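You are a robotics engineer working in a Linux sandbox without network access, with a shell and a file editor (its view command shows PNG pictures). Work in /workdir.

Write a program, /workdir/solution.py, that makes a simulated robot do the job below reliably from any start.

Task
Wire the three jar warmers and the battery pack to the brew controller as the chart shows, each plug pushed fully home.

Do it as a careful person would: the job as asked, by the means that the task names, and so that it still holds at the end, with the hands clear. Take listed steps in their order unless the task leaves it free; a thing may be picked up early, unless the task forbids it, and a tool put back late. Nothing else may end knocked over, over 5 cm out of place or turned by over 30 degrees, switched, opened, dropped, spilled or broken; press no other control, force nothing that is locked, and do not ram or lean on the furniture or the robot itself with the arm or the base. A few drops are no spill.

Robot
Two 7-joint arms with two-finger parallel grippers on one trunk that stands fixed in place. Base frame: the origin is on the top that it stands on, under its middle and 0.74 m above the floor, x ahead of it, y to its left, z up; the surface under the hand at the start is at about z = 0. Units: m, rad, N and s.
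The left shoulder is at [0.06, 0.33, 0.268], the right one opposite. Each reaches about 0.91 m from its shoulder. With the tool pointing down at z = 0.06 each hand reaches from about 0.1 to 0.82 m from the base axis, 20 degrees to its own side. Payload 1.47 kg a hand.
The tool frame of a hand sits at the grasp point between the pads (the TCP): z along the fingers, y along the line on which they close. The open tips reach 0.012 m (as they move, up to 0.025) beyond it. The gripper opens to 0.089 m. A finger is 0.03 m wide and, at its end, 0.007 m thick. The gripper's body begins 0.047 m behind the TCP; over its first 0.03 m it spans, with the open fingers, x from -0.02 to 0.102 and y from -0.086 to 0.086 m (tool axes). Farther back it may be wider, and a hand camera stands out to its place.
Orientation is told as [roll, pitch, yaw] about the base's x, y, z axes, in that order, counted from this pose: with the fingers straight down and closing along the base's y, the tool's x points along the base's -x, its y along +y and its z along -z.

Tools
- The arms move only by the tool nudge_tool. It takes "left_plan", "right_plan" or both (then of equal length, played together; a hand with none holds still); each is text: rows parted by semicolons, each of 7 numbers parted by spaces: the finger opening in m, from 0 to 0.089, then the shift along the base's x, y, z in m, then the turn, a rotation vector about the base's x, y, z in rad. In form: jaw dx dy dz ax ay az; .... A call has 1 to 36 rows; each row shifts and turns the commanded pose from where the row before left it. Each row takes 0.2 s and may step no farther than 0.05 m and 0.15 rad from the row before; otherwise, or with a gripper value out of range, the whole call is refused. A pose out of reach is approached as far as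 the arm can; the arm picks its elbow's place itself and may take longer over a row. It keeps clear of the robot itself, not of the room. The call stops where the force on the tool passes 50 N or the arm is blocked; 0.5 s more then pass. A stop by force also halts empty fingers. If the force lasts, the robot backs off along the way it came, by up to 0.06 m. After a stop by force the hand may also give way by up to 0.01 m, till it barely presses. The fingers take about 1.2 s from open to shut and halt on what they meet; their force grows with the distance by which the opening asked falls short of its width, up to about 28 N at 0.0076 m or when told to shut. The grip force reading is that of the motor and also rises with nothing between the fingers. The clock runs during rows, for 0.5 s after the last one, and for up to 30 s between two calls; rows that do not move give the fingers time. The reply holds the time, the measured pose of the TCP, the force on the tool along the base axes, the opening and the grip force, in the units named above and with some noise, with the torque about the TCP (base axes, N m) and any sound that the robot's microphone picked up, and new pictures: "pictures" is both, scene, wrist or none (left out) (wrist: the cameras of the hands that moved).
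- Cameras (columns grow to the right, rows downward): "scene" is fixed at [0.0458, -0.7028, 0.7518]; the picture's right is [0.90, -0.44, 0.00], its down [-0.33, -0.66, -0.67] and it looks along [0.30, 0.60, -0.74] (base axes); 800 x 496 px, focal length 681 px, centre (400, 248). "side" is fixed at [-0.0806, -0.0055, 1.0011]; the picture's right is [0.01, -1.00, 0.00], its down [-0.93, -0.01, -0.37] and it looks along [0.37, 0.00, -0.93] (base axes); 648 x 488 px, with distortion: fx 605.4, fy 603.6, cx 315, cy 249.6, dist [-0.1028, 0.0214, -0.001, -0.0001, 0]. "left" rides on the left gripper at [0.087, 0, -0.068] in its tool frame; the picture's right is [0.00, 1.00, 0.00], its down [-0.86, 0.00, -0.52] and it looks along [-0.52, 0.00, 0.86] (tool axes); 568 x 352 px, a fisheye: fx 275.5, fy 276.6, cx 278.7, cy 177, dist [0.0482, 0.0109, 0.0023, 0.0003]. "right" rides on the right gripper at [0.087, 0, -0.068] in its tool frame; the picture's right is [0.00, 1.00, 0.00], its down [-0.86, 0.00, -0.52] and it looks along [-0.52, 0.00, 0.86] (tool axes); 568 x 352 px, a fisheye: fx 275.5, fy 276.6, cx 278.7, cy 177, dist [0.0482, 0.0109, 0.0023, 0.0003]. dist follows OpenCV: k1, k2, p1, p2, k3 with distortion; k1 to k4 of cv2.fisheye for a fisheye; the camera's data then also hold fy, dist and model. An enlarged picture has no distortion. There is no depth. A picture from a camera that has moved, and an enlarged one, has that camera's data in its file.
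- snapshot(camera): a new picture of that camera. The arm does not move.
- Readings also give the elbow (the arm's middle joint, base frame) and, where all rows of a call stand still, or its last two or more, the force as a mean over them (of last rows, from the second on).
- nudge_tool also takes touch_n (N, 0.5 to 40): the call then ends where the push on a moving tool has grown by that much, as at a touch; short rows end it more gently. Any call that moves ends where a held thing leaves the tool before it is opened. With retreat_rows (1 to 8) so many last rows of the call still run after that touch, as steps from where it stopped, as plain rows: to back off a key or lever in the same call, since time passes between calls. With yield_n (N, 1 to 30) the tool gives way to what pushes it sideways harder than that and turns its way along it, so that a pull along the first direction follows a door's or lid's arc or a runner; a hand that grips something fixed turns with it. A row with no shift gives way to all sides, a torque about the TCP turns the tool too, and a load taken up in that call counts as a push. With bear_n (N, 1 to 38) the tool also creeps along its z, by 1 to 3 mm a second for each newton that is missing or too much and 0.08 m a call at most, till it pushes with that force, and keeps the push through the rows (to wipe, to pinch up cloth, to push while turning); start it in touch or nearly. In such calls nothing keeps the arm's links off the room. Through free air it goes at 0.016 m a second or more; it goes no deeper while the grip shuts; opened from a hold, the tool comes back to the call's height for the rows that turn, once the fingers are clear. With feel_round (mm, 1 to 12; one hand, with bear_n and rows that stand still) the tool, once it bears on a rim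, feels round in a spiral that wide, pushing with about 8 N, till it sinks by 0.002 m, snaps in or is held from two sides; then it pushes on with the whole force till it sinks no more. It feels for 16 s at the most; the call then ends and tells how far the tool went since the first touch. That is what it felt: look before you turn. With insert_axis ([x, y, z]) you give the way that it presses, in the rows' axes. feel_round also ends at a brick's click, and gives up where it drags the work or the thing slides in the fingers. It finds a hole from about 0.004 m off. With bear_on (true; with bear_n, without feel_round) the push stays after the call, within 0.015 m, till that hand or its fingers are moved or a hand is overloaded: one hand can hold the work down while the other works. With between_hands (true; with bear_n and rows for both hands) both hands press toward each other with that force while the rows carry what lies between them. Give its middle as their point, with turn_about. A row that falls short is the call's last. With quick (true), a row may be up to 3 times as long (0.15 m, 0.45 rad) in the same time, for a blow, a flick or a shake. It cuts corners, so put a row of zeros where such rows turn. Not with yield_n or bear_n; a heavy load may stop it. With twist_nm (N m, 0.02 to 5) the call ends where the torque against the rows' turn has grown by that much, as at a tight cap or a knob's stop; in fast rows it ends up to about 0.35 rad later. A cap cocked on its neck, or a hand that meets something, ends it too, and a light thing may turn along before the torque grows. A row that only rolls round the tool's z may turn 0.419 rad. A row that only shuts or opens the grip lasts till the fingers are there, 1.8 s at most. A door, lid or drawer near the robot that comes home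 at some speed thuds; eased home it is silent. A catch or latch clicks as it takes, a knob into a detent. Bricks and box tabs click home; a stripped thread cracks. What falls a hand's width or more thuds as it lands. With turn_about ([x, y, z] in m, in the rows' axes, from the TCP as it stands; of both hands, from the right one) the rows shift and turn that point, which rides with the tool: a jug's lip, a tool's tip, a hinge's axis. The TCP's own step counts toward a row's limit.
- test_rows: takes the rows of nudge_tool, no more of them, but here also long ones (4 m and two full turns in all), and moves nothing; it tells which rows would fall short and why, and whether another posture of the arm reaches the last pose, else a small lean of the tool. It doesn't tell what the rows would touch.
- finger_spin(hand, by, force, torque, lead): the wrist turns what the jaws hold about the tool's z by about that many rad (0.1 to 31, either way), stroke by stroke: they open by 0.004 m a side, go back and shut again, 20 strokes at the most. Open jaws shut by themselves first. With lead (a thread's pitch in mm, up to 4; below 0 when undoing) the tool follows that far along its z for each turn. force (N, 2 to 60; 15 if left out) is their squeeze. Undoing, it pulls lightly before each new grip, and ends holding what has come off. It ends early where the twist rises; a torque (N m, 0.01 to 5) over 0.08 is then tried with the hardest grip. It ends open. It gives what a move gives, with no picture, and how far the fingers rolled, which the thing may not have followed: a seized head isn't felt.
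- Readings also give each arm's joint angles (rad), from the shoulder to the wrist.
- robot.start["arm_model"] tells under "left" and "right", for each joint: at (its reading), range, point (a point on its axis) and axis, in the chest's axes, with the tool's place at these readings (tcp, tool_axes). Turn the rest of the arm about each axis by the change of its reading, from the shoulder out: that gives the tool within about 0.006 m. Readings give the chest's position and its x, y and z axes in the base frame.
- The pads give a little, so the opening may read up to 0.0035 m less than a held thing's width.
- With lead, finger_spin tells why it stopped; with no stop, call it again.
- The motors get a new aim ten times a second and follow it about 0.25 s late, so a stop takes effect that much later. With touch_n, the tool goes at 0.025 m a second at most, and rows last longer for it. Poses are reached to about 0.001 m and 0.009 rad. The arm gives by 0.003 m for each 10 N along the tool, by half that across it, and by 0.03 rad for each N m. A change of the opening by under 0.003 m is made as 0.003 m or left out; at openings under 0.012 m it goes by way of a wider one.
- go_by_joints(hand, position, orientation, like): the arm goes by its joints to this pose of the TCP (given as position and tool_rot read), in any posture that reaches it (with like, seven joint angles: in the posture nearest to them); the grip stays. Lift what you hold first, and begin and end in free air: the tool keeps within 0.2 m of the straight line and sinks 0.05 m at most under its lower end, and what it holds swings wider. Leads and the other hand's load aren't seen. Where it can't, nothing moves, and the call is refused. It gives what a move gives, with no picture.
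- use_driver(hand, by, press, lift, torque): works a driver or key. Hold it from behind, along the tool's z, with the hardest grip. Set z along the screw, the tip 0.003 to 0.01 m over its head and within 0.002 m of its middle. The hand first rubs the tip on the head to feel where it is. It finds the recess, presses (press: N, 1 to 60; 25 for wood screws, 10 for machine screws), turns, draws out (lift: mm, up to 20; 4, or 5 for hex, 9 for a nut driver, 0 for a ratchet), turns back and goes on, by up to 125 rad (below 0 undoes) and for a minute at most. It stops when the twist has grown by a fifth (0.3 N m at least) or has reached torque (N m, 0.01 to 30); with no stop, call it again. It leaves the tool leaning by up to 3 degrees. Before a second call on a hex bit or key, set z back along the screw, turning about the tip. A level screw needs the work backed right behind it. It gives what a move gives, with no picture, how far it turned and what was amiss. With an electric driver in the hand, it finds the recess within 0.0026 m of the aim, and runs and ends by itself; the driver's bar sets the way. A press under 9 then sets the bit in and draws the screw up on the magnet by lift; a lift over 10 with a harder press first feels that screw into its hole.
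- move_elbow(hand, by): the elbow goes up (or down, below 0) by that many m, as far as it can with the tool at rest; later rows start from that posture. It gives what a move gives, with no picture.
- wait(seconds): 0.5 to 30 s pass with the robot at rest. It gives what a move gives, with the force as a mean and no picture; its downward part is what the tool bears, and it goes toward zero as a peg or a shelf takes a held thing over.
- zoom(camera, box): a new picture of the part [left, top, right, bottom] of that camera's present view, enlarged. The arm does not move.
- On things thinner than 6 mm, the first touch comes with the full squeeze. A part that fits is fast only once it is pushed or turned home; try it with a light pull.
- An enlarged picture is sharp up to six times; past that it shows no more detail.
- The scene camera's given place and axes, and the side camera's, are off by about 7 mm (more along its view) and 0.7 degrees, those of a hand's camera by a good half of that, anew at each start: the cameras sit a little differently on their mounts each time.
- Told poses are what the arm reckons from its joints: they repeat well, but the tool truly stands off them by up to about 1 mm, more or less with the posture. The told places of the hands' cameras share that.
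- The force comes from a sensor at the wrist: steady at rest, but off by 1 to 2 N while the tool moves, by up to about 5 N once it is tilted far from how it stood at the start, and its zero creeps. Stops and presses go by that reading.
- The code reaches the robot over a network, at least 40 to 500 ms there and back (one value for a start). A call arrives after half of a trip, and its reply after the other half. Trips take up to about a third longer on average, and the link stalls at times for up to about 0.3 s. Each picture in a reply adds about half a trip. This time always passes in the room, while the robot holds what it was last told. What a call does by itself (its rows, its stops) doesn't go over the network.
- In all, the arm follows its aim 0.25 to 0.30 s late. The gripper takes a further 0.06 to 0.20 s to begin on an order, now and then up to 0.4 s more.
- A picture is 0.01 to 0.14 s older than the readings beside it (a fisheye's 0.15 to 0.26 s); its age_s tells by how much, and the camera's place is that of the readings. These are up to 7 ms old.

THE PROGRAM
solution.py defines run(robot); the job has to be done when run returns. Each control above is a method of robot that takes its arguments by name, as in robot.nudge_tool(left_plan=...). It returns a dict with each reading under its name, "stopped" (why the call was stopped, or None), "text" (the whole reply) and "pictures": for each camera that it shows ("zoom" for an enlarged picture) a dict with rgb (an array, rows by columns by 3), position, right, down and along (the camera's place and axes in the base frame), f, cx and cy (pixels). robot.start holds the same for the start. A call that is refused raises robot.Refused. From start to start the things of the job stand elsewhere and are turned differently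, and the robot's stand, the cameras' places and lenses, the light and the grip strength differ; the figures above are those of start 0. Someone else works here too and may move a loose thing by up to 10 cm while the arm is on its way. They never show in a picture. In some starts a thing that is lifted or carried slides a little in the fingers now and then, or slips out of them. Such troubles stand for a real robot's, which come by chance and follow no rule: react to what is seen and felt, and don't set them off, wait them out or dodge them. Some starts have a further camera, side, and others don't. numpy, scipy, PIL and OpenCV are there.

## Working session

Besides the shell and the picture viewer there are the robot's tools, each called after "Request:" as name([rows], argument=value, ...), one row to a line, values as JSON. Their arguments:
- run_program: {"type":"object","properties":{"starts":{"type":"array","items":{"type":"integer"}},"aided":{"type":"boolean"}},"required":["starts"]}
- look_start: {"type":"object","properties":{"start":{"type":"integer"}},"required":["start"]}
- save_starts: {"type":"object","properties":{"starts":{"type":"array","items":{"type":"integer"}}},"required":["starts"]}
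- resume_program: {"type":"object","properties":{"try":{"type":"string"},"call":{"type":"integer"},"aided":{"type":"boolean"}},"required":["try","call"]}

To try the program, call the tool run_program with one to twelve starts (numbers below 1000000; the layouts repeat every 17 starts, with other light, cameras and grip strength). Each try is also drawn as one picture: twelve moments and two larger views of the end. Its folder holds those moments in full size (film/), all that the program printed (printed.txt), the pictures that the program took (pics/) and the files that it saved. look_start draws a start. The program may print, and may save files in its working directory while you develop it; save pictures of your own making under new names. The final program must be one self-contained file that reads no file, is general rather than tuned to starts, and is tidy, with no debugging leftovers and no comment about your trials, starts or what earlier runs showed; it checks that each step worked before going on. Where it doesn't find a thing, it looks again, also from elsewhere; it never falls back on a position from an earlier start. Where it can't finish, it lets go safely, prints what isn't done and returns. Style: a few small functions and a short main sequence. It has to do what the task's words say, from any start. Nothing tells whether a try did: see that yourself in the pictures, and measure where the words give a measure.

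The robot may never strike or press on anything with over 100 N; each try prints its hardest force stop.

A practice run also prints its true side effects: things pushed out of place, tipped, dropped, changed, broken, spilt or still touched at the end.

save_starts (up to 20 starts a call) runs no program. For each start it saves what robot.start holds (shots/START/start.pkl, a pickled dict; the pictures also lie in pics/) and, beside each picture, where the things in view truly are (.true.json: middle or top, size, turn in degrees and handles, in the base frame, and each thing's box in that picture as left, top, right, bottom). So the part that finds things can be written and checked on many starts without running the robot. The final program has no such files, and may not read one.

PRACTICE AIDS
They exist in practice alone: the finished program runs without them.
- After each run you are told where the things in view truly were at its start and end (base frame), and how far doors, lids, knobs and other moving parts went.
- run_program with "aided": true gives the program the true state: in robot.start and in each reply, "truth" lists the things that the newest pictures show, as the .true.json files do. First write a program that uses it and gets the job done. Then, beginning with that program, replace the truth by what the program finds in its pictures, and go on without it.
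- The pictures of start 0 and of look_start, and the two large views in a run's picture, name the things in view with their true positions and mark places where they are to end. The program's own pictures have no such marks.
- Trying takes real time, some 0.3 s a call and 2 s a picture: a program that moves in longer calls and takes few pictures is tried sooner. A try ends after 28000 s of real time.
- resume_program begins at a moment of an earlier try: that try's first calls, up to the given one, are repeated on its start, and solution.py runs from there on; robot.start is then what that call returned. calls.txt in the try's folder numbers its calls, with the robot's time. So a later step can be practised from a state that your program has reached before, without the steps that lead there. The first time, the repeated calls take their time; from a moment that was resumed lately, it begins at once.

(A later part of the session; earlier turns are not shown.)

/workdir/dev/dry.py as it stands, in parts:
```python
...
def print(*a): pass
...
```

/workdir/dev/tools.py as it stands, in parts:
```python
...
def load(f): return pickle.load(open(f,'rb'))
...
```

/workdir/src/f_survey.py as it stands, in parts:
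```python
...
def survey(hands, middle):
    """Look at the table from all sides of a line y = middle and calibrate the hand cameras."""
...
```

```bash
cd /workdir && cat dev/dry.py dev/fake.py dev/pl.py dev/e15.py dev/state.py dev/dbg.py dev/mk.sh
```

```text
from two import *
import two as T2
from fake import layout,LAY
import builtins
VERB=len(sys.argv)>1 and 'v' in sys.argv[1]
def dub(a,da,b,db):
    # cord length needed between two plug rears with exit directions
    best=9
    for k in (0.02,0.035,0.05):
        t=np.linspace(0,1,30)[:,None]; P=[a,a+da*k*1.5,b+db*k*1.5,b]
        c=(1-t)**3*P[0]+3*t*(1-t)**2*P[1]+3*t*t*(1-t)*P[2]+t**3*P[3]
        if k==0.035: best=np.linalg.norm(np.diff(c,axis=0),axis=1).sum()
    return best
class Bot:
    def __init__(s):
        s.q={};s.p={};s.R={};s.w={1:.089,-1:.089};s.hands=[];s.posts=None;s.anchor=None;s.t=0;s.worst={}
        for d in(1,-1): s.place(d,np.array([.33,.3*d,.36]),attitude(UP*d*np.pi/2),np.array([0.1,-0.7,0,2.3,0,1.55,-1.45]))
        pc=pic('/workdir/shots/0/pics/000_left'); s.start=s.rep()|dict(pictures=dict(left=pc,right=pc))
    def place(s,d,p,R,q):
        s.p[d],s.R[d]=p,R; s.q[d],ok=KIN[d].ik(p,R,q); return ok
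    def rep(s):
        r=dict(stopped=None,text='snap')
        for d,n in((1,'left'),(-1,'right')):
            r|={n+'_position':s.p[d],n+'_tool_rot':Rotation.from_matrix(s.R[d]@TOOL_DOWN).as_euler('xyz'),n+'_gripper_width':s.w[d],n+'_contact_force':[0,0,0]}
        return r
    def go_by_joints(s,hand,position,orientation,like):
        s.place(1 if hand=='left' else -1,np.array(position),attitude(orientation),np.array(like,float)); return s.rep()
    def wait(s,seconds): s.t+=seconds; return s.rep()
    def snapshot(s,camera): pass
    def test_rows(s,**k): return dict(text='')
    def nudge_tool(s,**k):
        import inspect
        fr=[f for f in inspect.stack() if f.function not in('nudge_tool','move','go','grip')][0]; name=f'{fr.function}:{fr.lineno}'
        rows={d:np.array([[float(x) for x in r.split()] for r in k[n+'_plan'].split(';')]) for d,n in((1,'left'),(-1,'right')) if n+'_plan' in k}
        N=len(next(iter(rows.values()))); s.t+=N*.2+.8; gap=(9,);bad=set();cord=0;room=9;sing=9
        for i in range(N):
            for d,r in rows.items():
                s.w[d]=max(r[i,0],0.013)
                if np.linalg.norm(r[i,1:4])>.05 or np.linalg.norm(r[i,4:])>.15: bad.add('row')
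                if not s.place(d,s.p[d]+r[i,1:4],turn(r[i,4:])@s.R[d],s.q[d]): bad.add(d)
                pp,_,P,A=KIN[d].fk(s.q[d]); sing=min(sing,np.linalg.svd(np.r_[np.cross(A,pp-P).T,0.3*A.T],compute_uv=False)[-1])
                if d in bad: bad|={'j%d'%(j+1) for j in range(7) if min(abs(s.q[d][j]-KIN[d].lim[j]))<0.01}
            if i%2 and i<N-1: continue
            a,b=spheres(1,s.q[1],s.w[1]),spheres(-1,s.q[-1],s.w[-1])
            D=np.linalg.norm(a[:,None,:3]-b[None,:,:3],axis=2)-a[:,None,3]-b[None,:,3]; x,y=np.unravel_index(D.argmin(),D.shape)
            gap=min(gap,(round(float(D.min()),3),NM[int(a[x,4])],NM[int(b[y,4])]))
            ends=[h.held.carried(s.p[h.side],s.R[h.side]) for h in s.hands if h.held]+([s.anchor] if s.anchor else [])
            if len(ends)==2: cord=max(cord,dub(ends[0].along(-.037),-ends[0].axes[:,2],ends[1].along(-.037),-ends[1].axes[:,2]))
            for d in rows: room=min(room,clearance((s.p[d],Rotation.from_matrix(s.R[d]@TOOL_DOWN).as_euler('xyz')),s.posts))
        flag=gap[0]<0.03 or bad or cord>0.295 or room<0.006 or sing<0.04
        if (flag or VERB) and not getattr(s,'mute',0): builtins.print('    ',name,'gap',gap,'cord %.3f room %.3f sv %.3f'%(cord,room,sing),bad or '')
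        return s.rep()
def print(*a): pass
def note_grip(*a): pass
def note_catch(*a): pass
import off
G=off.__dict__
Hand.look=lambda *a,**k:None
def _grip(h,held): h.go(jaw=0); h.held=held
Hand.grip=_grip
G.update(print=print,note_grip=note_grip,note_catch=note_catch,changed=lambda *a:None)
def hp(views,shapes,colour,near):
    holder=[h for h in bot.hands if h.held][0]; yaw=holder.angles[2]+np.pi/2*holder.held.quarters()
    return Plug(colour,HANG+[0.01,0,0.005],turn(UP*yaw)@TOOL_DOWN@turn(UP*np.pi/2)),1
G['hanging_plug']=hp
def fpick(room,colour):
    h=room.hands[1 if colour=='white' else PK]; plug=Plug(colour,np.array([.36,.22*h.side+room.middle,.007]),np.column_stack([[h.side,0,0],UP,[0,-h.side,0]]))
    (p,a),held=pick_pose(h,plug,TILTS[NW%3]); h.go(p*[1,1,0]+UP*0.5,a,0); h.held=held; return h
TILTS=(0.45,0.05,-0.35)
G['pick']=fpick
Hand.fits=lambda *a:True
def ph(room,step):
    hand=step.hand; ways=ways_in(room,step); (VERB or len(ways)<2) and builtins.print("      ways",[tuple(np.round(w[:2]*1000).astype(int).tolist()) for w in ways]); carry(step,ways[0])
    hand.go(*upright(hand.held,step.socket,step.yaw)); pl=hand.held.carried(hand.position,attitude(hand.angles))
    bot.anchor=None if bot.anchor else pl
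    return hand.held,hand.position,hand.angles
G['press_home']=ph
G['print']=lambda *a: builtins.print(' ',*a[1:],round(bot.t)) if a[0] in('WIRE','TROUBLE') else None
Bot.n=0; Bot.Refused=ValueError
for X0,Y0 in [LAY[int(c)] for c in sys.argv[1] if c.isdigit()]:
    bot=Bot(); hands=[Hand(bot,'left'),Hand(bot,'right')]; bot.hands=hands; hands[0].other,hands[1].other=hands[::-1]
    ds,wires=layout(X0,Y0); room=Room(hands,ds); bot.posts=list(room.posts); rank=planner(hands,wires,list(room.posts)); done=frozenset()
    builtins.print('LAYOUT',X0,Y0); PK=0; NW=0
    while rank(done):
        for h in hands: h.rest()
        if 'w' in sys.argv[1]: bot.mute=rank(done)[0][1].colour!='white'
        done|={lay_wire(room,rank(done))}; PK=1-PK; NW+=1
        if 'o' in sys.argv[1] and NW==3: break
from off import *
class FH:
    def __init__(s,side): s.side=side; s.name='left' if side==1 else 'right'
def layout(X0,Y0):
    o=np.array([X0,Y0,0.]); ds=[]
    for f,d in ((CONTROLLER,(0,0)),(BATTERY,(0,-.258)),(WARMER,(.1145,.097)),(WARMER,(.1145,-.021)),(WARMER,(.1145,-.139))):
        D=Device(f,o+[*d,f.height],0.); D.sockets={k:D.spot(*a) for k,a in f.sockets.items()}; ds.append(D)
    wires=[Wire(f'{"LMR"[k]}-{c}{n}',c,(ds[2+k].sockets[c,0],ds[0].sockets[c,n]),0.) for k,n in enumerate((2,1,3)) for c in('red','blue')]
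    wires.append(Wire('power','white',(ds[0].sockets['white',0],ds[1].sockets['white',0]),0.))
    return ds,wires
LAY=[(.184,-.029),(.234,-.029),(.284,-.029),(.234,.021),(.184,-.129),(.284,-.079)]
if __name__=='__main__':
    for X0,Y0 in LAY:
        ds,wires=layout(X0,Y0); t=time.time()
        P=fixed_posts(ds[2:]); rank=planner([FH(1),FH(-1)],wires,P); done=frozenset()
        print(X0,Y0,len(P),round(rank(done)[0][0],2),round(time.time()-t,1))
        while rank(done):
            c,w,how=rank(done)[0]; st=P+[post(s,.009,s[2]+.05) for x in done for s in x.sockets]
            print('  ',w.name,[(s.hand.name[0],round(np.degrees(s.yaw)),round(1000*clearance(upright(plugging_grip(w.colour),s.socket,s.yaw),st+[post(how[0].socket,.009,.08)][:e]))) for e,s in enumerate(how)],end=''); done|={w}
        print()
# one line per insertion attempt that was not plain
import sys,re,glob
def nums(s): return [float(x) for x in re.findall(r'-?\d+\.\d*(?:e-?\d+)?',s)]
for d in sorted(glob.glob(f'/workdir/runs/{sys.argv[1]}*')):
    out=[];cur=None;n=0
    for l in open(d+'/log.txt'):
        if l.startswith('GRIP hover'):
            if cur: out.append(cur+' MISS')
            m=re.match(r'GRIP hover (\w+) (\w+) call (\d+) width (\S+) truth (.*?) \(\'front',l)
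            cur=f"{m[3]} {m[1][0]} {m[2][0]} {m[5].replace(' ','')}"
        elif l.startswith('  level'):
            v=nums(l); cur+=f" L({v[0]*1000:.0f},{v[1]*1000:.0f}){v[2]*1000:.1f}"
        elif l.startswith('  touched'):
            v=nums(l); cur+=f" T{v[2]*1000:.1f}"
        elif l.startswith('  felt'):
            v=nums(l); cur+=f" F({v[0]*1000:.1f},{v[1]*1000:.1f},{v[2]*1000:.1f}){'' if 'True' in l else 'x'}"
        elif l.startswith('  pushed'):
            v=nums(l); cur+=f" {v[2]*1000:.1f}/{v[5]:.0f}{'s' if 'True' in l else ''}"
        elif l.startswith('  eased'):
            cur+=" E%.2f"%float(l.split()[-1])
        elif l.startswith(('GRIP pressed','GRIP jammed')):
            m=re.search(r'truth (.*?) \(\'front',l); out.append(cur+(' OK ' if 'pressed' in l else ' JAM ')+m[1].replace(' ','')); cur=None
        elif l.startswith('TROUBLE'):
            if cur: out.append(cur+' FAIL'); cur=None
            out.append(l.strip())
        elif l.startswith(('Not done','All seven','Nothing')): out.append(l.strip())
    print('==',d[-10:],sum(' OK ' in o for o in out),'ok')
    for o in out:
        if len(sys.argv)>2 and sys.argv[2] in o or len(sys.argv)<3 and ' OK ' not in o: print(re.sub(r'(?<![0-9])0\.','.',o)[:420])
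exec(open('/workdir/src/z_main.py').read())
def swivel(hand, spin, shift, **options):
    axes = attitude(hand.angles)
    arm = axes @ hand.held.along(PIN[hand.held.colour] / 2)
    angles = Rotation.from_matrix(turn(spin) @ axes @ TOOL_DOWN).as_euler("xyz")
    return hand.go(hand.position + shift + arm - turn(spin) @ arm, hand.angles + wrap(angles - hand.angles), **options)
def moment(hand, zero):
    force, torque = hand.load - zero
    return force, torque - np.cross(attitude(hand.angles) @ hand.held.along(PIN[hand.held.colour] / 2), force)
def tip(hand): return hand.held.carried(hand.position, attitude(hand.angles)).along(PIN[hand.held.colour])
def push2(hand, zero, gain, socket, snapped):
    for k in range(16):
        load, m = moment(hand, zero)
        print('  push %.1f p%.2f f%.0f m%.2f,%.2f%s'%((tip(hand)-socket)[2]*1000, hand.angles[1], load[2], m[0], m[1], 's'*snapped))
        missing = (22 if snapped else 30) - load[2]
        if missing < 0: break
        shift = load * [0.00027, 0.00027, 0] - UP * min(0.0008 + missing * 0.0002, 0.0025)
        reply = swivel(hand, np.clip(m * gain, -0.03, 0.03) if gain >= 0 else attitude(hand.angles)[:, 1] * (0 if load[2] < 10 or snapped else 0.04 * (-1) ** k), shift, seconds=0.4)
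        snapped |= "snap" in reply["text"]
def press_home(room, step):
    hand, pin = step.hand, PIN[step.hand.held.colour]
    way = ways_in(room, step)[0]
    carry(step, way)
    socket = step.socket.copy()
    for err, gain in ((0,0),(0.12,0),(0.12,-1),(0.12,0.1),(-0.12,0),(-0.12,-1),(-0.12,0.1),(0,0)):
        angles = np.array([0, -LEAN + err, step.yaw])
        at = lambda p: (p - attitude(angles) @ hand.held.along(pin), angles)
        hand.go(*at(socket + way + UP*0.012), seconds=2)
        print('TRIAL', err, gain); note_grip(hand, 'hover', step.socket)
        zero = hand.load
        touch_down(hand, *at(socket + way - UP*0.009))
        rim = tip(hand)[2]; print('  level', (tip(hand)-socket)*1000, *moment(hand, zero))
        hand.go(hand.position + UP*0.003)
        hand.go(*at(np.append(socket[:2], rim+0.003)), seconds=1.6)
        reply = touch_down(hand, *at(np.append(socket[:2], rim-pin-0.002)))
        print('  touched', (tip(hand)-socket)*1000, *moment(hand, zero))
        if tip(hand)[2] > rim - 0.0025:
            reply = hand.go(seconds=1, bear_n=12, feel_round=6, insert_axis=[0, 0, -1])
            print('  felt', (tip(hand)-socket)*1000, hand.angles, *moment(hand, zero), bool(reply["stopped"]))
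            if 'snap' not in reply['text']: swivel(hand, Rotation.from_matrix(attitude(angles) @ attitude(hand.angles).T).as_rotvec(), np.zeros(3), seconds=1)
        push2(hand, zero, gain, socket, "snap" in reply["text"])
        socket[:2] = tip(hand)[:2]
        note_grip(hand, 'end', step.socket)
        hand.go(hand.position + UP * 0.04, seconds=2, touch_n=40); hand.go(hand.position + UP * 0.005, seconds=1, touch_n=40)
    raise SystemExit
def run(robot):
    left, right = Hand(robot, "left"), Hand(robot, "right")
    left.other, right.other = right, left
    room, wires = look_round([left, right])
    ranking = planner(room.hands, wires, list(room.posts))
    for hand in room.hands: hand.rest()
    colour = 'white' if room.devices[0].origin[0] > 0.25 else 'blue'
    try: lay_wire(room, [o for o in ranking(frozenset(w for w in wires if (w.colour!='white') == (colour=='white'))) if o[1].colour==colour and o[1].name!='blue lead 3'])
    except SystemExit: pass


# ======== dev state helpers
def restore(robot, folder):
    S=_pk.load(open(f'/workdir/runs/{folder}/survey.pkl','rb'))
    if 'left' not in robot.start.get('pictures',{}) or 'right' not in robot.start['pictures']:
        robot.start=dict(robot.wait(seconds=0.5)); robot.start['pictures']={n:robot.snapshot(camera=n)['pictures'][n] for n in ('left','right')}
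    hands=[Hand(robot,'left'),Hand(robot,'right')]
    hands[0].other,hands[1].other=hands[::-1]
    for h,m,g in zip(hands,S['mounts'],S['gains']): h.mount,h.gain=m,g
    ds=[Device(f,*d) for f,d in zip((CONTROLLER,BATTERY,WARMER,WARMER,WARMER),S['devices'])]
    return hands,ds,S
def keep(name,obj): _pk.dump(obj,open(name+'.pkl','wb'))
def truth(robot,colour):
    return [(t['centre'],t.get('yaw'),t.get('tilt')) for t in getattr(robot,'truth',[]) if t['name']==colour+' plug' and t['centre'][2]>0.012]
_N=[0]
def _near(robot,colour,point):
    T=truth(robot,colour)
    if not T: return None
    c=min(T,key=lambda t:np.linalg.norm(np.array(t[0])-point))
    return np.round((np.array(c[0])-point)*1000,1).tolist(),c[1:]
def note_catch(catcher,plug,fit):
    print('CATCH',catcher.name,plug.colour,'call',catcher.robot.n,'fit %.2f'%fit,'front',plug.front,'way',plug.axes[:,2],'truth',_near(catcher.robot,plug.colour,plug.along(-0.014)))
def note_grip(hand,label,socket=None):
    plug=hand.held.carried(hand.position,attitude(hand.angles))
    hand.look(plug.along(-0.005),0.22)
    print('GRIP',label,hand.name,hand.held.colour,'call',hand.robot.n,'width',hand.width,'truth',_near(hand.robot,plug.colour,plug.along(-0.014)),'' if socket is None else ('front-socket',np.round((plug.front-socket)*1000,1).tolist()))
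def dev_wires(ds):
    controller,battery,*warmers=ds
    warmers=sorted(warmers,key=lambda w:-w.origin[1])
    wires=[Wire(f'{"LMR"[k]}-{c}{n}',c,(w.sockets[c,0],controller.sockets[c,n]),controller.facing) for k,(w,n) in enumerate(zip(warmers,(2,1,3))) for c in('red','blue')]
    return wires+[Wire('power','white',(battery.sockets['white',0],controller.sockets['white',0]),controller.facing)]


# ======== development wrapper (not part of the final program)
import pickle as _pk, time as _time
_out=open('log.txt','w',buffering=1)
def print(*a,**k): _out.write(' '.join(str(x) for x in a)+'\n')
class _Log:
    def __init__(s, robot):
        s._r=robot; s.start=robot.start; s.Refused=robot.Refused; s.n=0; s.t=0; s.last=robot.start
    def __getattr__(s, name):
        fn=getattr(s._r,name)
        def call(**kw):
            s.n+=1; t0=_time.time()
            rep=fn(**kw)
            if 't' in rep: s.t=rep['t']; s.last=rep
            if name in('zoom','snapshot'): print(f'  [{s.n}] {name} {kw.get("camera")}'); 
            elif 'left_position' in rep:
                o={k:v for k,v in kw.items() if not k.endswith('_plan')}
                txt=''
                for h in('left','right'):
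                    if h+'_plan' in kw or kw.get('hand')==h:
                        txt+=f" {h[0].upper()} p{rep[h+'_position']} r{rep[h+'_tool_rot']} f{rep[h+'_contact_force']} m{rep[h+'_wrist_torque']} w{rep[h+'_gripper_width']}/{rep[h+'_finger_force']} q{[round(v,2) for v in rep[h+'_joint angles']]}"
                extra=[l for l in rep['text'].split('\n') if not l.startswith(('stops so','t:','left_','right_','chest','left joints','right joints'))]
                print(f'  [{s.n}] t={s.t} {name}{txt} {o or ""} {extra or ""}')
            else: print(f'  [{s.n}] {name}: {rep["text"][:400]}')
            if 'truth' in rep: s.truth=rep['truth']
            return rep
        return call
_run=run
def run(robot):
    np.set_printoptions(precision=4,suppress=True,linewidth=200)
    try: return _run(_Log(robot))
    except Exception:
        import traceback; print(traceback.format_exc()); raise
#!/bin/bash
# usage: dev/mk.sh main.py [nodebug]
cd /workdir
cat src/[a-y]*.py $1 > solution.py; [ -z "$2" ] && cat dev/state.py >> solution.py
[ -z "$2" ] && cat dev/dbg.py >> solution.py
python -m py_compile solution.py && wc -l solution.py
```

```bash
cd /workdir && sed -i "s/n+'_contact_force':\[0,0,0\]}/n+'_contact_force':[0,0,0],n+'_wrist_torque':[0,0,0]}/" dev/dry.py && sed -i "s/(ds\[0\].sockets\['white',0\],ds\[1\].sockets\['white',0\])/(ds[1].sockets['white',0],ds[0].sockets['white',0])/" dev/fake.py && time python dev/dry.py 012345 2>&1 | grep -v "change_places.*cord 0.296\|sight_plug" | cut -c1-200
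```

```text
LAYOUT 0.184 -0.029
  power [('right', -180, 0), ('left', 270, 1)] picker right call 0 2
     change_places:102 gap (0.022, 'finger', 'wrist') cord 0.276 room 0.079 sv 0.062 
     carry:109 gap (-0.017, 'finger', 'fore') cord 0.276 room -0.004 sv 0.063 
     carry:109 gap (-0.007, 'camera', 'fore') cord 0.202 room -0.004 sv 0.051 
     ph:74 gap (0.018, 'camera', 'fore') cord 0.224 room 0.000 sv 0.060 
     let_go:110 gap (0.013, 'camera', 'fore') cord 0.224 room 0.008 sv 0.061 
     withdraw:61 gap (0.013, 'camera', 'fore') cord 0.224 room 0.008 sv 0.087 
     carry:113 gap (-0.027, 'wrist', 'upper') cord 0.239 room -0.023 sv 0.002 {1, 'j6', 'j3'}
     carry:113 gap (0.037, 'wrist', 'fore') cord 0.246 room -0.006 sv 0.030 {1, 'j5', 'j6', 'j3'}
     carry:114 gap (0.039, 'wrist', 'camera') cord 0.246 room 0.042 sv 0.030 {1, 'j5', 'j6', 'j3'}
     carry:115 gap (0.253, 'wrist', 'camera') cord 0.201 room 0.074 sv 0.057 {1, 'j5', 'j3'}
     ph:74 gap (0.369, 'wrist', 'camera') cord 0.173 room 0.069 sv 0.067 {1, 'j5', 'j3'}
     release:131 gap (0.393, 'wrist', 'camera') cord 0.000 room 0.069 sv 0.071 {1, 'j5', 'j3'}
     let_go:110 gap (0.323, 'wrist', 'camera') cord 0.000 room 0.069 sv 0.067 {1, 'j5', 'j3'}
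     withdraw:49 gap (0.066, 'wrist', 'camera') cord 0.000 room 0.064 sv 0.060 {1, 'j5', 'j3'}
     withdraw:61 gap (0.06, 'wrist', 'camera') cord 0.000 room 0.055 sv 0.067 {1, 'j5', 'j3'}
     withdraw:62 gap (0.065, 'wrist', 'fore') cord 0.000 room 0.055 sv 0.067 {1, 'j5', 'j7', 'j6', 'j3'}
     withdraw:62 gap (0.513, 'camera', 'camera') cord 0.000 room 0.081 sv 0.125 {1, 'j7', 'j6'}
  M-blue1 [('right', 0, 0), ('left', 15, 0)] picker right call 0 197
  R-red3 [('left', -5, 0), ('right', -30, 0)] picker left call 0 342
     carry:115 gap (0.132, 'upper', 'wrist') cord 0.241 room 0.005 sv 0.036 
     withdraw:49 gap (0.137, 'upper', 'wrist') cord 0.000 room 0.019 sv 0.031 
  L-blue2 [('right', 0, 0), ('left', 0, 0)] picker right call 0 486
      ways [(-13, 0)]
     carry:114 gap (0.139, 'wrist', 'upper') cord 0.230 room 0.003 sv 0.072 
     carry:115 gap (0.139, 'wrist', 'upper') cord 0.230 room 0.003 sv 0.072 
  L-red2 [('left', 0, 0), ('right', -15, 0)] picker left call 0 632
      ways [(-27, 13)]
     carry:114 gap (0.135, 'upper', 'wrist') cord 0.203 room -0.000 sv 0.075 
     carry:115 gap (0.138, 'upper', 'wrist') cord 0.203 room -0.000 sv 0.075 
     ph:74 gap (0.145, 'upper', 'wrist') cord 0.165 room 0.002 sv 0.092 
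  M-red1 [('right', 0, 0), ('left', -5, 0)] picker right call 0 776
      ways [(-20, 13)]
     carry:114 gap (0.271, 'wrist', 'upper') cord 0.215 room 0.001 sv 0.100 
     carry:115 gap (0.296, 'hand', 'upper') cord 0.214 room 0.002 sv 0.070 
     ph:74 gap (0.288, 'wrist', 'upper') cord 0.176 room 0.002 sv 0.068 
     release:131 gap (0.288, 'wrist', 'upper') cord 0.000 room 0.004 sv 0.069 
     let_go:110 gap (0.286, 'wrist', 'upper') cord 0.000 room 0.004 sv 0.069 
     withdraw:49 gap (0.285, 'wrist', 'upper') cord 0.000 room 0.004 sv 0.077 
  R-blue3 [('left', -10, 0), ('right', -10, 0)] picker left call 0 923
     carry:109 gap (0.119, 'wrist', 'finger') cord 0.293 room 0.014 sv 0.032 
     ph:74 gap (0.078, 'wrist', 'upper') cord 0.251 room 0.003 sv 0.102 
     release:131 gap (0.078, 'wrist', 'upper') cord 0.251 room 0.003 sv 0.103 
     let_go:110 gap (0.077, 'wrist', 'upper') cord 0.251 room 0.003 sv 0.098 
     withdraw:61 gap (0.069, 'camera', 'finger') cord 0.251 room 0.004 sv 0.038 
      ways [(-13, 0)]
     carry:114 gap (0.295, 'upper', 'wrist') cord 0.205 room 0.005 sv 0.106 
     carry:115 gap (0.296, 'upper', 'wrist') cord 0.205 room 0.005 sv 0.077 
LAYOUT 0.234 -0.029
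  M-red1 [('left', 0, 0), ('right', 0, 0)] picker left call 0 3
  power [('right', -180, 0), ('left', 270, 1)] picker right call 0 149
     change_places:102 gap (0.023, 'finger', 'wrist') cord 0.276 room 0.124 sv 0.055 
     carry:109 gap (-0.013, 'finger', 'fore') cord 0.276 room 0.031 sv 0.048 
     carry:109 gap (0.005, 'finger', 'fore') cord 0.208 room 0.031 sv 0.058 
     carry:113 gap (0.0, 'wrist', 'upper') cord 0.239 room -0.002 sv 0.005 {1, 'j6'}
     carry:113 gap (0.023, 'wrist', 'camera') cord 0.246 room 0.026 sv 0.017 {1, 'j6'}
     carry:114 gap (0.023, 'wrist', 'camera') cord 0.246 room 0.079 sv 0.006 {1, 'j6'}
     withdraw:62 gap (0.049, 'wrist', 'fore') cord 0.000 room 0.074 sv 0.019 {1, 'j7', 'j6'}
     withdraw:62 gap (0.51, 'upper', 'upper') cord 0.000 room 0.082 sv 0.125 {1, 'j7', 'j6'}
  M-blue1 [('left', 0, 0), ('right', 0, 0)] picker left call 0 344
  R-red3 [('right', -10, 0), ('left', 0, 0)] picker right call 0 489
  R-blue3 [('left', -5, 0), ('right', -10, 0)] picker left call 0 635
  L-blue2 [('right', 5, 0), ('left', 0, 0)] picker right call 0 780
  L-red2 [('left', 0, 0), ('right', 0, 0)] picker left call 0 927
      ways [(-13, 0)]
LAYOUT 0.284 -0.029
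  M-red1 [('left', 0, 0), ('right', 0, 0)] picker left call 0 3
     carry:109 gap (0.127, 'wrist', 'finger') cord 0.241 room 0.039 sv 0.033 
     withdraw:61 gap (0.086, 'camera', 'finger') cord 0.253 room 0.013 sv 0.037 
  M-blue1 [('right', -5, 0), ('left', 0, 0)] picker right call 0 149
  R-red3 [('left', 0, 0), ('right', 0, 0)] picker left call 0 295
  R-blue3 [('right', -15, 0), ('left', 0, 0)] picker right call 0 440
  L-blue2 [('left', 5, 0), ('right', 0, 0)] picker left call 0 586
  L-red2 [('right', 0, 0), ('left', 0, 0)] picker right call 0 731
  power [('right', -180, 0), ('left', 0, 0)] picker right call 0 877
     change_places:102 gap (0.016, 'finger', 'wrist') cord 0.276 room 0.158 sv 0.089 
     carry:109 gap (0.011, 'finger', 'fore') cord 0.276 room 0.080 sv 0.084 
     carry:109 gap (0.027, 'finger', 'fore') cord 0.208 room 0.080 sv 0.067 
     carry:114 gap (0.073, 'wrist', 'camera') cord 0.224 room 0.005 sv 0.067 
     carry:114 gap (0.089, 'wrist', 'upper') cord 0.210 room 0.006 sv 0.124 
LAYOUT 0.234 0.021
  M-red1 [('left', 0, 0), ('right', 0, 0)] picker left call 0 3
  M-blue1 [('right', 0, 0), ('left', 0, 0)] picker right call 0 149
     carry:114 gap (0.206, 'wrist', 'upper') cord 0.193 room 0.005 sv 0.086 
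     carry:115 gap (0.207, 'wrist', 'upper') cord 0.192 room 0.005 sv 0.060 
  R-red3 [('left', 0, 0), ('right', 0, 0)] picker left call 0 295
     carry:114 gap (0.174, 'upper', 'wrist') cord 0.241 room 0.006 sv 0.078 
     carry:115 gap (0.174, 'upper', 'wrist') cord 0.241 room 0.006 sv 0.068 
  R-blue3 [('right', -5, 0), ('left', 0, 0)] picker right call 0 441
  L-blue2 [('left', 5, 0), ('right', 0, 0)] picker left call 0 586
     carry:114 gap (0.236, 'upper', 'wrist') cord 0.238 room 0.002 sv 0.092 
     carry:115 gap (0.248, 'upper', 'wrist') cord 0.237 room 0.002 sv 0.052 
     ph:74 gap (0.249, 'upper', 'wrist') cord 0.201 room 0.015 sv 0.035 
     release:131 gap (0.25, 'upper', 'wrist') cord 0.000 room 0.028 sv 0.035 
     let_go:110 gap (0.249, 'upper', 'wrist') cord 0.000 room 0.028 sv 0.035 
  L-red2 [('right', 0, 0), ('left', 0, 0)] picker right call 0 732
  power [('right', -180, 0), ('left', 0, 0)] picker right call 0 878
     change_places:102 gap (0.016, 'finger', 'wrist') cord 0.276 room 0.123 sv 0.091 
     carry:109 gap (0.017, 'finger', 'fore') cord 0.276 room 0.047 sv 0.093 
LAYOUT 0.184 -0.129
  M-red1 [('left', 0, 0), ('right', 10, 0)] picker left call 0 4
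  power [('right', -180, 0), ('left', 270, 1)] picker right call 0 150
     change_places:102 gap (0.024, 'finger', 'wrist') cord 0.276 room 0.079 sv 0.054 
      ways [(-13, 0)]
     carry:109 gap (-0.037, 'hand', 'fore') cord 0.276 room -0.000 sv 0.044 
     carry:109 gap (-0.046, 'camera', 'fore') cord 0.206 room -0.016 sv 0.033 
     ph:74 gap (-0.011, 'camera', 'fore') cord 0.224 room 0.006 sv 0.081 
     release:131 gap (-0.001, 'camera', 'fore') cord 0.224 room 0.012 sv 0.081 
     let_go:110 gap (-0.014, 'camera', 'fore') cord 0.224 room 0.012 sv 0.082 
     withdraw:61 gap (-0.014, 'camera', 'fore') cord 0.224 room 0.012 sv 0.097 
     carry:113 gap (-0.092, 'wrist', 'upper') cord 0.239 room -0.045 sv 0.011 {1, 'j6'}
     carry:113 gap (-0.022, 'wrist', 'upper') cord 0.246 room -0.040 sv 0.014 {1, 'j6'}
     carry:114 gap (0.021, 'wrist', 'fore') cord 0.246 room -0.015 sv 0.014 {1, 'j6'}
     carry:115 gap (0.089, 'finger', 'upper') cord 0.201 room 0.002 sv 0.083 
     withdraw:49 gap (0.032, 'wrist', 'camera') cord 0.000 room -0.002 sv 0.009 {1, 'j6'}
     withdraw:61 gap (0.01, 'wrist', 'camera') cord 0.000 room -0.001 sv 0.009 {1, 'j4', 'j6'}
     withdraw:62 gap (0.061, 'wrist', 'wrist') cord 0.000 room 0.074 sv 0.045 {1, 'j5', 'j7', 'j4', 'j6', 'j1', 'j2'}
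     withdraw:62 gap (0.51, 'upper', 'upper') cord 0.000 room 0.083 sv 0.046 {1, 'j5', 'j7', 'j4', 'j6', 'j1', 'j2'}
  R-blue3 [('left', -40, 0), ('right', -55, 0)] picker left call 0 347
  L-blue2 [('right', 5, 0), ('left', -20, 0)] picker right call 0 489
      ways [(-13, 0)]
     carry:114 gap (0.08, 'hand', 'upper') cord 0.230 room 0.003 sv 0.109 
     carry:115 gap (0.08, 'hand', 'upper') cord 0.230 room 0.005 sv 0.116 
  M-blue1 [('left', -10, 0), ('right', -20, 0)] picker left call 0 639
  L-red2 [('right', 0, 0), ('left', 0, 0)] picker right call 0 783
      ways [(-13, 0)]
     carry:114 gap (0.136, 'wrist', 'upper') cord 0.198 room 0.001 sv 0.079 
     carry:115 gap (0.14, 'wrist', 'upper') cord 0.198 room 0.001 sv 0.079 
     ph:74 gap (0.141, 'wrist', 'upper') cord 0.162 room 0.005 sv 0.101 
  R-red3 [('left', 0, 0), ('right', -60, 0)] picker left call 0 930
      ways [(-13, 0)]
LAYOUT 0.284 -0.079
  power [('right', -180, 0), ('left', 270, 1)] picker right call 0 2
     change_places:102 gap (0.022, 'finger', 'wrist') cord 0.276 room 0.157 sv 0.060 
     carry:109 gap (-0.008, 'finger', 'fore') cord 0.276 room 0.078 sv 0.063 
     carry:109 gap (0.01, 'camera', 'fore') cord 0.208 room 0.078 sv 0.051 
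     carry:113 gap (0.02, 'wrist', 'fore') cord 0.239 room 0.001 sv 0.007 
     carry:113 gap (-0.002, 'hand', 'camera') cord 0.246 room 0.048 sv 0.043 
     carry:114 gap (0.005, 'wrist', 'camera') cord 0.246 room 0.096 sv 0.050 
  M-red1 [('right', -10, 0), ('left', 0, 0)] picker right call 0 196
  M-blue1 [('left', 0, 0), ('right', 0, 0)] picker left call 0 343
  R-red3 [('right', -20, 0), ('left', 0, 0)] picker right call 0 488
  R-blue3 [('left', 0, 0), ('right', -20, 0)] picker left call 0 634
      ways [(-20, 13)]
     carry:109 gap (0.076, 'wrist', 'upper') cord 0.235 room 0.002 sv 0.092 
     withdraw:61 gap (0.056, 'finger', 'finger') cord 0.253 room 0.012 sv 0.023 
  L-blue2 [('right', 0, 0), ('left', 0, 0)] picker right call 0 777
  L-red2 [('left', 5, 0), ('right', 0, 0)] picker left call 0 924
real	1m5.471s
user	1m4.834s
sys	0m0.175s
```

```bash
cd /workdir && ls runs | tail -30; for r in runs/026*; do echo $r $(grep -h "WIRE power" $r/log.txt | tr '\n' ' ') $(grep -h "heard: pop" $r/log.txt | awk '{print $1}' | tr '\n' ' ') $(grep -c "would meet" $r/log.txt); done; python - <<'E'
import json,glob
for k in range(17):
    T=json.load(open(glob.glob(f'/workdir/shots/{k}/pics/*scene.true.json')[0]))
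    T=T if isinstance(T,list) else T.get('things',T)
    print(k,[(t['name'],t.get('centre') or t.get('top')) for t in T if 'controller' in t['name'] or 'battery' in t['name']][:3])
E
```

```text
023_start26
024_start0
024_start18
024_start20
024_start22
024_start23
024_start24
024_start26
024_start28
024_start31
024_start33
024_start36
024_start38
025_start28
026_start0
026_start18
026_start20
026_start22
026_start23
026_start24
026_start26
026_start28
026_start31
026_start33
026_start36
026_start38
027_start20
027_start28
028_start20
028_start28
runs/026_start0 WIRE power lead [('left', 0, 0), ('right', -180, 0)] picker right call 612 [692] 0
runs/026_start18 WIRE power lead [('left', 0, 0), ('right', -180, 0)] picker right call 608 [693] 0
runs/026_start20 WIRE power lead [('left', 0, 0), ('right', -180, 0)] picker right call 665 [747] 0
runs/026_start22 WIRE power lead [('left', 0, 0), ('right', -180, 0)] picker right call 625 [706] [724] 0
runs/026_start23 WIRE power lead [('left', 0, 0), ('right', -180, 0)] picker right call 629 [712] 0
runs/026_start24 WIRE power lead [('left', 0, 0), ('right', -180, 0)] picker right call 808 [477] [497] [913] 5
runs/026_start26 WIRE power lead [('left', 0, 0), ('right', -180, 0)] picker right call 688 [407] [771] 3
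runs/026_start28 WIRE power lead [('left', 0, 0), ('right', -180, 0)] picker right call 616 [702] 0
runs/026_start31 WIRE power lead [('left', 270, 1), ('right', -180, 0)] picker right call 150 0
runs/026_start33 WIRE power lead [('left', 0, 0), ('right', -180, 0)] picker right call 687 [788] 0
runs/026_start36 WIRE power lead [('left', 0, 0), ('right', -180, 0)] picker right call 682 [780] 0
runs/026_start38 WIRE power lead [('left', 0, 0), ('right', -180, 0)] picker right call 1045 [583] [697] [735] [828] [862] [878] [917] [1125] 3
0 []
1 []
2 []
3 []
4 []
5 []
6 []
7 []
8 []
9 []
10 []
11 []
12 []
13 []
14 []
15 []
16 []
```

```bash
cd /workdir && cat dev/two.py dev/kin.py dev/lg.py dev/pics.py; diff old/src_ctx7/g_room.py src/g_room.py
```

```text
from kin import Kin
from off import *
KIN={1:Kin('left'),-1:Kin('right')}
def spheres(side,q,jaw):
    p,R,P,A=KIN[side].fk(q); S=[]
    def seg(a,b,r,n,name):
        for t in np.linspace(0,1,n): S.append((*(a+(b-a)*t),r,name))
    T=lambda *v:p+R@np.array(v)
    for s in(-1,1):
        seg(T(0,s*(jaw/2+0.003),0.014),T(0,s*(jaw/2+0.012),-0.02),0.013,4,0)
        seg(T(0,s*(jaw/2+0.012),-0.02),T(0,s*(0.04+0.38*jaw),-0.043),0.013,3,0)
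        seg(T(0.004,s*0.027,-0.07),T(0,s*0.015,-0.14),0.03,4,1)
    seg(T(0,0,-0.11),T(0,0,-0.247),0.04,6,1)
    seg(T(0.089,0,-0.08),T(0.089,0,-0.08),0.02,1,2); seg(T(0.07,0,-0.098),T(0.04,0,-0.12),0.01,3,2); seg(T(-0.04,0,-0.093),T(-0.04,0,-0.106),0.019,2,2)
    seg(T(0,0,-0.247),P[4],0.052,3,3); seg(P[4]-A[5]*0.04,P[4]+A[5]*0.04,0.045,3,3)
    seg(P[4],P[3],0.05,10,4); seg(P[3],P[0],0.06,8,5)
    return np.array(S)
NM=['finger','hand','camera','wrist','fore','upper']
class Two:
    def __init__(s):
        s.pose={}; s.q={}; s.jaw={1:0.013,-1:0.013}; s.posts=[]
        for d in(1,-1):
            s.pose[d]=(np.array([0.33,0.3*d,0.36]),UP*d*np.pi/2)
            s.q[d],ok=KIN[d].ik(s.pose[d][0],attitude(s.pose[d][1]),np.array([0.1,-0.7,0,2.3,0,1.55,-1.45])); assert ok
    def move(s,name,goals,n=14,quiet=False):
        worst=(9,);fail=[];far=0;sing=9;room=9
        for t in np.linspace(0,1,n+1)[1:]:
            at={d:s.pose[d][0] for d in(1,-1)}
            for d,(p,a) in goals.items():
                pp=s.pose[d][0]+t*(np.array(p)-s.pose[d][0]); aa=s.pose[d][1]+t*(np.array(a)-s.pose[d][1]); at[d]=pp
                s.q[d],ok=KIN[d].ik(pp,attitude(aa),s.q[d]); sing=min(sing,abs(s.q[d][5]))
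                if not ok: fail.append((d,round(t,2)))
            a,b=spheres(1,s.q[1],s.jaw[1]),spheres(-1,s.q[-1],s.jaw[-1])
            D=np.linalg.norm(a[:,None,:3]-b[None,:,:3],axis=2)-a[:,None,3]-b[None,:,3]; i,j=np.unravel_index(D.argmin(),D.shape)
            worst=min(worst,(round(D.min(),3),round(t,2),NM[int(a[i,4])],NM[int(b[j,4])])); far=max(far,np.linalg.norm(at[1]-at[-1]))
            ab=np.vstack([a,b]); room=min(room,(np.hypot(ab[:,0],ab[:,1])-ab[:,3]-0.04).min())
        for d,(p,a) in goals.items(): s.pose[d]=(np.array(p,float),np.array(a,float))
        if not quiet: print(f'{name:12s} gap {float(worst[0]):.3f} at {float(worst[1])} L{worst[2]} R{worst[3]} apart {far:.3f} q6 {sing:.2f} pole {room:.3f}',fail[:3] or '',[s.q[d].round(1).tolist() for d in goals])
        return worst[0],fail,far,sing
from tools import *
st=load('/workdir/shots/0/start.pkl')
class Kin:
    def __init__(s,side):
        m=st['arm_model'][side]; s.at=np.array(m['at']); s.lim=np.array(m['range']); s.pt=np.array(m['point'])+[0,0,0.268]
        s.ax=np.array(m['axis']); s.ax/=np.linalg.norm(s.ax,axis=1,keepdims=True)
        s.tcp=np.array(m['tcp'])+[0,0,0.268]; s.R0=Rot.from_matrix(np.array(m['tool_axes']).T).as_matrix()
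    def fk(s,q):
        R=np.eye(3); t=np.zeros(3); P=[];A=[]
        Qs=Rot.from_rotvec(s.ax*(q-s.at)[:,None]).as_matrix()
        for i in range(7):
            P.append(R@s.pt[i]+t); A.append(R@s.ax[i])
            Q=Qs[i]; t=t+R@(s.pt[i]-Q@s.pt[i]); R=R@Q
        return R@s.tcp+t,R@s.R0,np.array(P),np.array(A)
    def ik(s,p,R,q,n=60):
        q=q.copy()
        for _ in range(n):
            p1,R1,P,A=s.fk(q)
            e=np.r_[p-p1,0.3*Rot.from_matrix(R@R1.T).as_rotvec()]
            if np.linalg.norm(e)<2e-4: return q,True
            J=np.r_[np.cross(A,p1-P).T,0.3*A.T]
            dq=J.T@np.linalg.solve(J@J.T+1e-4*np.eye(6),e)
            q=np.clip(q+dq*min(1,0.4/np.abs(dq).max()),s.lim[:,0],s.lim[:,1])
        return q,False
def frame(d,u,a):
    d=np.array(d,float);u=np.array(u,float)
    x=d*np.sin(a)+u*np.cos(a); z=d*np.cos(a)-u*np.sin(a)
    return np.c_[x,np.cross(z,x),z]
def up(az,a=30): return frame([0,0,-1],[np.cos(np.radians(az)),np.sin(np.radians(az)),0],np.radians(a))
import sys,re
run=sys.argv[1]; a=int(sys.argv[2]) if len(sys.argv)>2 else 0; b=int(sys.argv[3]) if len(sys.argv)>3 else 9999
n=0
for l in open(f'/workdir/runs/{run}/log.txt'):
    m=re.match(r'  \[(\d+)\]',l)
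    if m: n=int(m[1])
    if not a<=n<=b or re.search(r'\] (zoom|snapshot|test_rows: every)',l): continue
    l=re.sub(r"'stops so far[^']*',? ?",'',l); l=re.sub(r"\{'hand'.*?\}",'',l)
    l=re.sub(r' q\[.*?\]','',l); l=re.sub(r'(?<![0-9])0\.','.',l.replace('nudge_tool ','')).replace(', ',',').replace('the commanded pose is now the measured one','')
    print(l.rstrip()[:330])
# python dev/pics.py cols height RUN:call ...
import sys,re,glob,cv2,numpy as np
cols,H=int(sys.argv[1]),int(sys.argv[2]); ims=[]
for a in sys.argv[3:]:
    run,n=a.split(':'); d=f'/workdir/runs/{run}'
    calls=[int(m[1]) for l in open(d+'/log.txt') if (m:=re.match(r'  \[(\d+)\] (zoom|snapshot)',l))]
    files=sorted((f for f in glob.glob(d+'/pics/*') if f.endswith(('.png','.jpg')) and not f.split('/')[-1].startswith('000')),key=lambda f:int(f.split('/')[-1].split('_')[0]))
    k=max(i for i,c in enumerate(calls) if c<=int(n)); im=cv2.imread(files[k]); im=cv2.resize(im,(im.shape[1]*H//im.shape[0],H),interpolation=cv2.INTER_AREA)
    cv2.putText(im,f'{run[-2:]}:{calls[k]}',(4,18),0,0.6,(0,255,255),2); ims.append(im)
rows=[np.hstack(ims[i:i+cols]) for i in range(0,len(ims),cols)]; W=max(r.shape[1] for r in rows)
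cv2.imwrite('/workdir/dev/v/m.jpg',np.vstack([np.pad(r,((0,0),(0,W-r.shape[1]),(0,0))) for r in rows]))
11,12c11,12
< ROBOT_POSTS = [(0, 0, 0.055, 0.11), (0.055, 0, 0.035, 0.11), (-0.03, 0, 0.04, 0.5), (0.06, 0.33, 0.075, 0.4),
<                (0.06, -0.33, 0.075, 0.4)]
---
> ROBOT_POSTS = [(0, 0, 0.055, 0.11), (0.055, 0, 0.035, 0.11), (-0.03, 0, 0.04, 0.5), (0.06, 0.33, 0.13, 0.4),
>                (0.06, -0.33, 0.13, 0.4)]
45c45,49
<     """Go to the waiting place by way of the point that leaves most room to the posts and the other hand."""
---
>     """Go to the waiting place by way of the point that leaves most room to the posts and the other hand.
> 
>     Where there is room, the fingers first point straight down, so that a cord can slip off them."""
>     if not hand.other.held:
>         hand.go(hand.position + UP * 0.02, hand.angles * UP, seconds=2)
55,56c59,61
<     hand.go(*max(((hand.position + [x, y * hand.side, max(z - hand.position[2], 0)], hand.angles)
<                   for x in (-0.06, -0.02, 0.03) for y in (-0.04, 0, 0.05, 0.1, 0.16) for z in (0.26, 0.34)), key=merit), seconds=2)
---
>     vias = [(hand.position + [x, y * hand.side, max(z - hand.position[2], 0)], hand.angles)
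>             for x in (-0.06, -0.02, 0.03) for y in (-0.04, 0, 0.05, 0.1, 0.16) for z in (0.26, 0.34)]
>     reply = hand.go(*max(vias, key=merit), seconds=3)
57a63
>     return reply
84a91,95
>     def covers(self, socket):
>         """Whether the cord is likely to hang over a socket in the row of the warmers."""
>         places = (np.array(self.sockets) - socket) @ heading(self.facing + np.pi / 2)
>         return self.colour != "white" and places.min() < 0.02 and places.max() > -0.02
> 
116c127
<         costs += 99 * (first & (0.45 < swings) & (swings < 4.5))
---
>         costs += 99 * (first & (0.45 < swings) & (swings < 3))
126a138
>             later += sum(other.covers(wire.sockets[0]) for other in done) ** 1.5
```

```bash
cd /workdir && grep -h "would meet" runs/026_start{24,26,38}/log.txt | cut -c1-260; python - <<'E'
import pickle,glob,numpy as np
seen={}
for f in sorted(glob.glob('/workdir/runs/0*/survey.pkl')):
    s=int(f.split('start')[1].split('/')[0]); 
    try: S=pickle.load(open(f,'rb')); d=S['devices']; seen[s%17]=(np.round(d[0][0],3),np.round(d[1][0],3))
    except Exception as e: pass
for k in sorted(seen): print(k,seen[k])
E
python - <<'E'
import json,glob
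T=json.load(open(glob.glob(f'/workdir/shots/0/pics/*scene.true.json')[0]))
print(str(T)[:1500])
E
```

```text
  [665] t=1531.0 nudge_tool L p[0.2752, -0.1896, 0.1034] r[0.0, -0.733, 0.004] f[0.2, 0.3, 0.1] w0.0132/28.0 q[-0.85, -0.72, 2.13, 2.02, -0.24, 0.59, -1.5] R p[0.3657, -0.1907, 0.3236] r[-0.009, 1.044, -1.578] f[0.6, 2.1, 2.3] w0.0127/28.1 q[0.25, -0.57, -0.39
  [669] t=1541.2 nudge_tool L p[0.2761, -0.1899, 0.1017] r[0.003, -0.728, 0.009] f[-0.1, 0.0, 0.1] w0.0132/28.3 q[-0.85, -0.73, 2.13, 2.02, -0.22, 0.6, -1.51] R p[0.3657, -0.1908, 0.3229] r[0.002, 1.054, -1.571] f[0.8, 2.1, 2.3] w0.0127/27.9 q[0.27, -0.57, -0.
  [673] t=1551.5 nudge_tool L p[0.2753, -0.19, 0.1013] r[-0.004, -0.731, 0.007] f[0.2, -0.1, 0.0] w0.0132/27.7 q[-0.84, -0.73, 2.12, 2.02, -0.21, 0.59, -1.51] R p[0.3656, -0.1911, 0.3225] r[-0.008, 1.044, -1.578] f[0.8, 2.3, 2.4] w0.0127/27.7 q[0.26, -0.57, -0
  [677] t=1561.8 nudge_tool L p[0.2755, -0.1895, 0.1034] r[0.009, -0.728, 0.002] f[0.0, 0.0, 0.2] w0.0132/27.7 q[-0.85, -0.72, 2.13, 2.02, -0.22, 0.61, -1.51] R p[0.3656, -0.1906, 0.3233] r[0.004, 1.054, -1.569] f[0.7, 2.3, 2.4] w0.0127/27.6 q[0.25, -0.57, -0.
  [872] t=2078.6 nudge_tool L p[0.1875, -0.1653, 0.149] r[-0.003, -0.728, 0.012] f[0.1, -0.3, 0.2] w0.0168/28.2 q[-0.91, -0.34, 2.44, 2.07, -0.67, 0.92, -1.13] R p[0.2694, -0.1538, 0.3672] r[0.002, 1.047, -1.569] f[0.7, 2.3, 2.6] w0.0168/27.4 q[0.45, -1.1, -0.
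  [363] t=796.6 nudge_tool L p[0.2759, -0.1898, 0.0965] r[0.005, -0.726, 0.003] f[0.8, 0.2, -0.9] w0.0128/28.1 q[-0.86, -0.73, 2.14, 2.02, -0.22, 0.59, -1.5] R p[0.3658, -0.1915, 0.3187] r[-0.001, 1.051, -1.571] f[0.3, -0.9, -0.4] w0.0128/28.1 q[0.28, -0.57, -
  [456] test_rows: left hand would fall short: row 8, 9, 10, 11, 12 (row 8: the arm would meet the robot's body; short by 0.009 m and 0.0 rad; another posture of the arm reaches the last pose)
  [740] t=1638.1 nudge_tool L p[0.2023, -0.1514, 0.0669] r[-0.026, -0.829, 0.033] f[0.5, -2.4, -0.8] w0.0168/28.5 q[-1.46, -0.43, 3.03, 2.11, -1.05, 0.95, -0.75] {'bear_n': 15, 'feel_round': 5, 'insert_axis': [0, 0, -1]} ["left hand out of reach, approached as
  [367] t=844.0 nudge_tool L p[0.2752, -0.1894, 0.0996] r[0.0, -0.73, 0.011] f[1.5, -0.5, -0.1] w0.013/27.8 q[-0.86, -0.72, 2.14, 2.02, -0.24, 0.59, -1.49] R p[0.365, -0.1911, 0.3231] r[0.009, 1.049, -1.564] f[2.2, 4.0, 2.4] w0.013/28.0 q[0.27, -0.58, -0.41, 2
  [371] t=853.8 nudge_tool L p[0.2748, -0.1898, 0.0976] r[0.0, -0.73, 0.011] f[1.5, -0.5, 0.0] w0.013/27.7 q[-0.85, -0.73, 2.14, 2.02, -0.23, 0.59, -1.5] R p[0.3648, -0.1914, 0.3233] r[-0.002, 1.056, -1.574] f[2.2, 3.9, 2.2] w0.013/27.9 q[0.26, -0.58, -0.4, 2.
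  [375] t=863.7 nudge_tool L p[0.2754, -0.1897, 0.0955] r[0.002, -0.73, 0.002] f[1.6, -0.4, -0.2] w0.013/27.4 q[-0.86, -0.73, 2.15, 2.02, -0.24, 0.58, -1.49] R p[0.3651, -0.191, 0.3177] r[0.004, 1.047, -1.567] f[2.4, 3.9, 2.3] w0.013/27.9 q[0.27, -0.58, -0.41,
0 (array([ 0.234, -0.03 ,  0.032]), array([ 0.233, -0.287,  0.035]))
1 (array([ 0.284, -0.029,  0.032]), array([ 0.285, -0.288,  0.034]))
2 (array([ 0.283, -0.079,  0.031]), array([ 0.283, -0.34 ,  0.033]))
3 (array([ 0.185, -0.029,  0.033]), array([ 0.183, -0.288,  0.035]))
4 (array([ 0.183, -0.03 ,  0.032]), array([ 0.185, -0.288,  0.034]))
5 (array([ 0.235, -0.028,  0.032]), array([ 0.233, -0.289,  0.034]))
6 (array([0.234, 0.021, 0.032]), array([ 0.236, -0.238,  0.034]))
7 (array([ 0.183, -0.03 ,  0.032]), array([ 0.186, -0.287,  0.034]))
9 (array([ 0.184, -0.029,  0.033]), array([ 0.186, -0.288,  0.034]))
11 (array([ 0.284, -0.079,  0.032]), array([ 0.285, -0.338,  0.035]))
13 (array([ 0.283, -0.029,  0.032]), array([ 0.285, -0.288,  0.034]))
14 (array([ 0.184, -0.128,  0.032]), array([ 0.185, -0.387,  0.033]))
15 (array([ 0.283, -0.029,  0.033]), array([ 0.283, -0.288,  0.034]))
16 (array([ 0.235, -0.029,  0.031]), array([ 0.234, -0.289,  0.033]))
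{'time_s': 0.0, 'things': [{'name': 'red lead', 'centre': [0.148, 0.146, 0.003], 'corners': [[0.134, 0.21, 0.002], [0.129, 0.069, 0.007], [0.169, 0.07, 0.007], [0.161, 0.208, 0.002]], 'top_z': 0.007, 'box': [196, 162, 246, 219]}, {'name': 'red plug', 'centre': [0.13, 0.048, 0.007], 'size': [0.013, 0.013, 0.046], 'yaw': -178.0, 'tilt': 90, 'foot_top_z': [0.0, 0.013], 'box': [219, 218, 233, 240]}, {'name': 'red plug', 'centre': [0.17, 0.049, 0.007], 'size': [0.013, 0.013, 0.046], 'yaw': -178.0, 'tilt': 90, 'foot_top_z': [0.0, 0.013], 'box': [244, 209, 258, 230]}, {'name': 'red lead', 'centre': [0.401, -0.366, 0.003], 'corners': [[0.381, -0.29, 0.007], [0.386, -0.428, 0.002], [0.416, -0.428, 0.002], [0.421, -0.29, 0.007]], 'top_z': 0.007, 'box': [486, 320, 572, 417]}, {'name': 'red plug', 'centre': [0.381, -0.269, 0.007], 'size': [0.013, 0.013, 0.046], 'yaw': -180.0, 'tilt': 90, 'foot_top_z': [0.0, 0.013], 'box': [469, 306, 490, 332]}, {'name': 'red plug', 'centre': [0.421, -0.269, 0.007], 'size': [0.013, 0.013, 0.046], 'yaw': -180.0, 'tilt': 90, 'foot_top_z': [0.0, 0.013], 'box': [494, 295, 515, 321]}, {'name': 'red lead', 'centre': [0.386, 0.287, 0.003], 'corners': [[0.371, 0.351, 0.002], [0.368, 0.21, 0.007], [0.408, 0.212, 0.007], [0.398, 0.35, 0.002]], 'top_z': 0.007, 'box': [299, 80, 349, 124]}, {'name': 'red plug', 'centre': [0.369, 0.189, 0.007], 'size': [0.013, 0.013, 0.046], 'yaw': -178.0, 'tilt': 90, 'foot_top_z': [0.0, 0.013], 'box': [327, 123, 341, 140]}, {'name': '
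```

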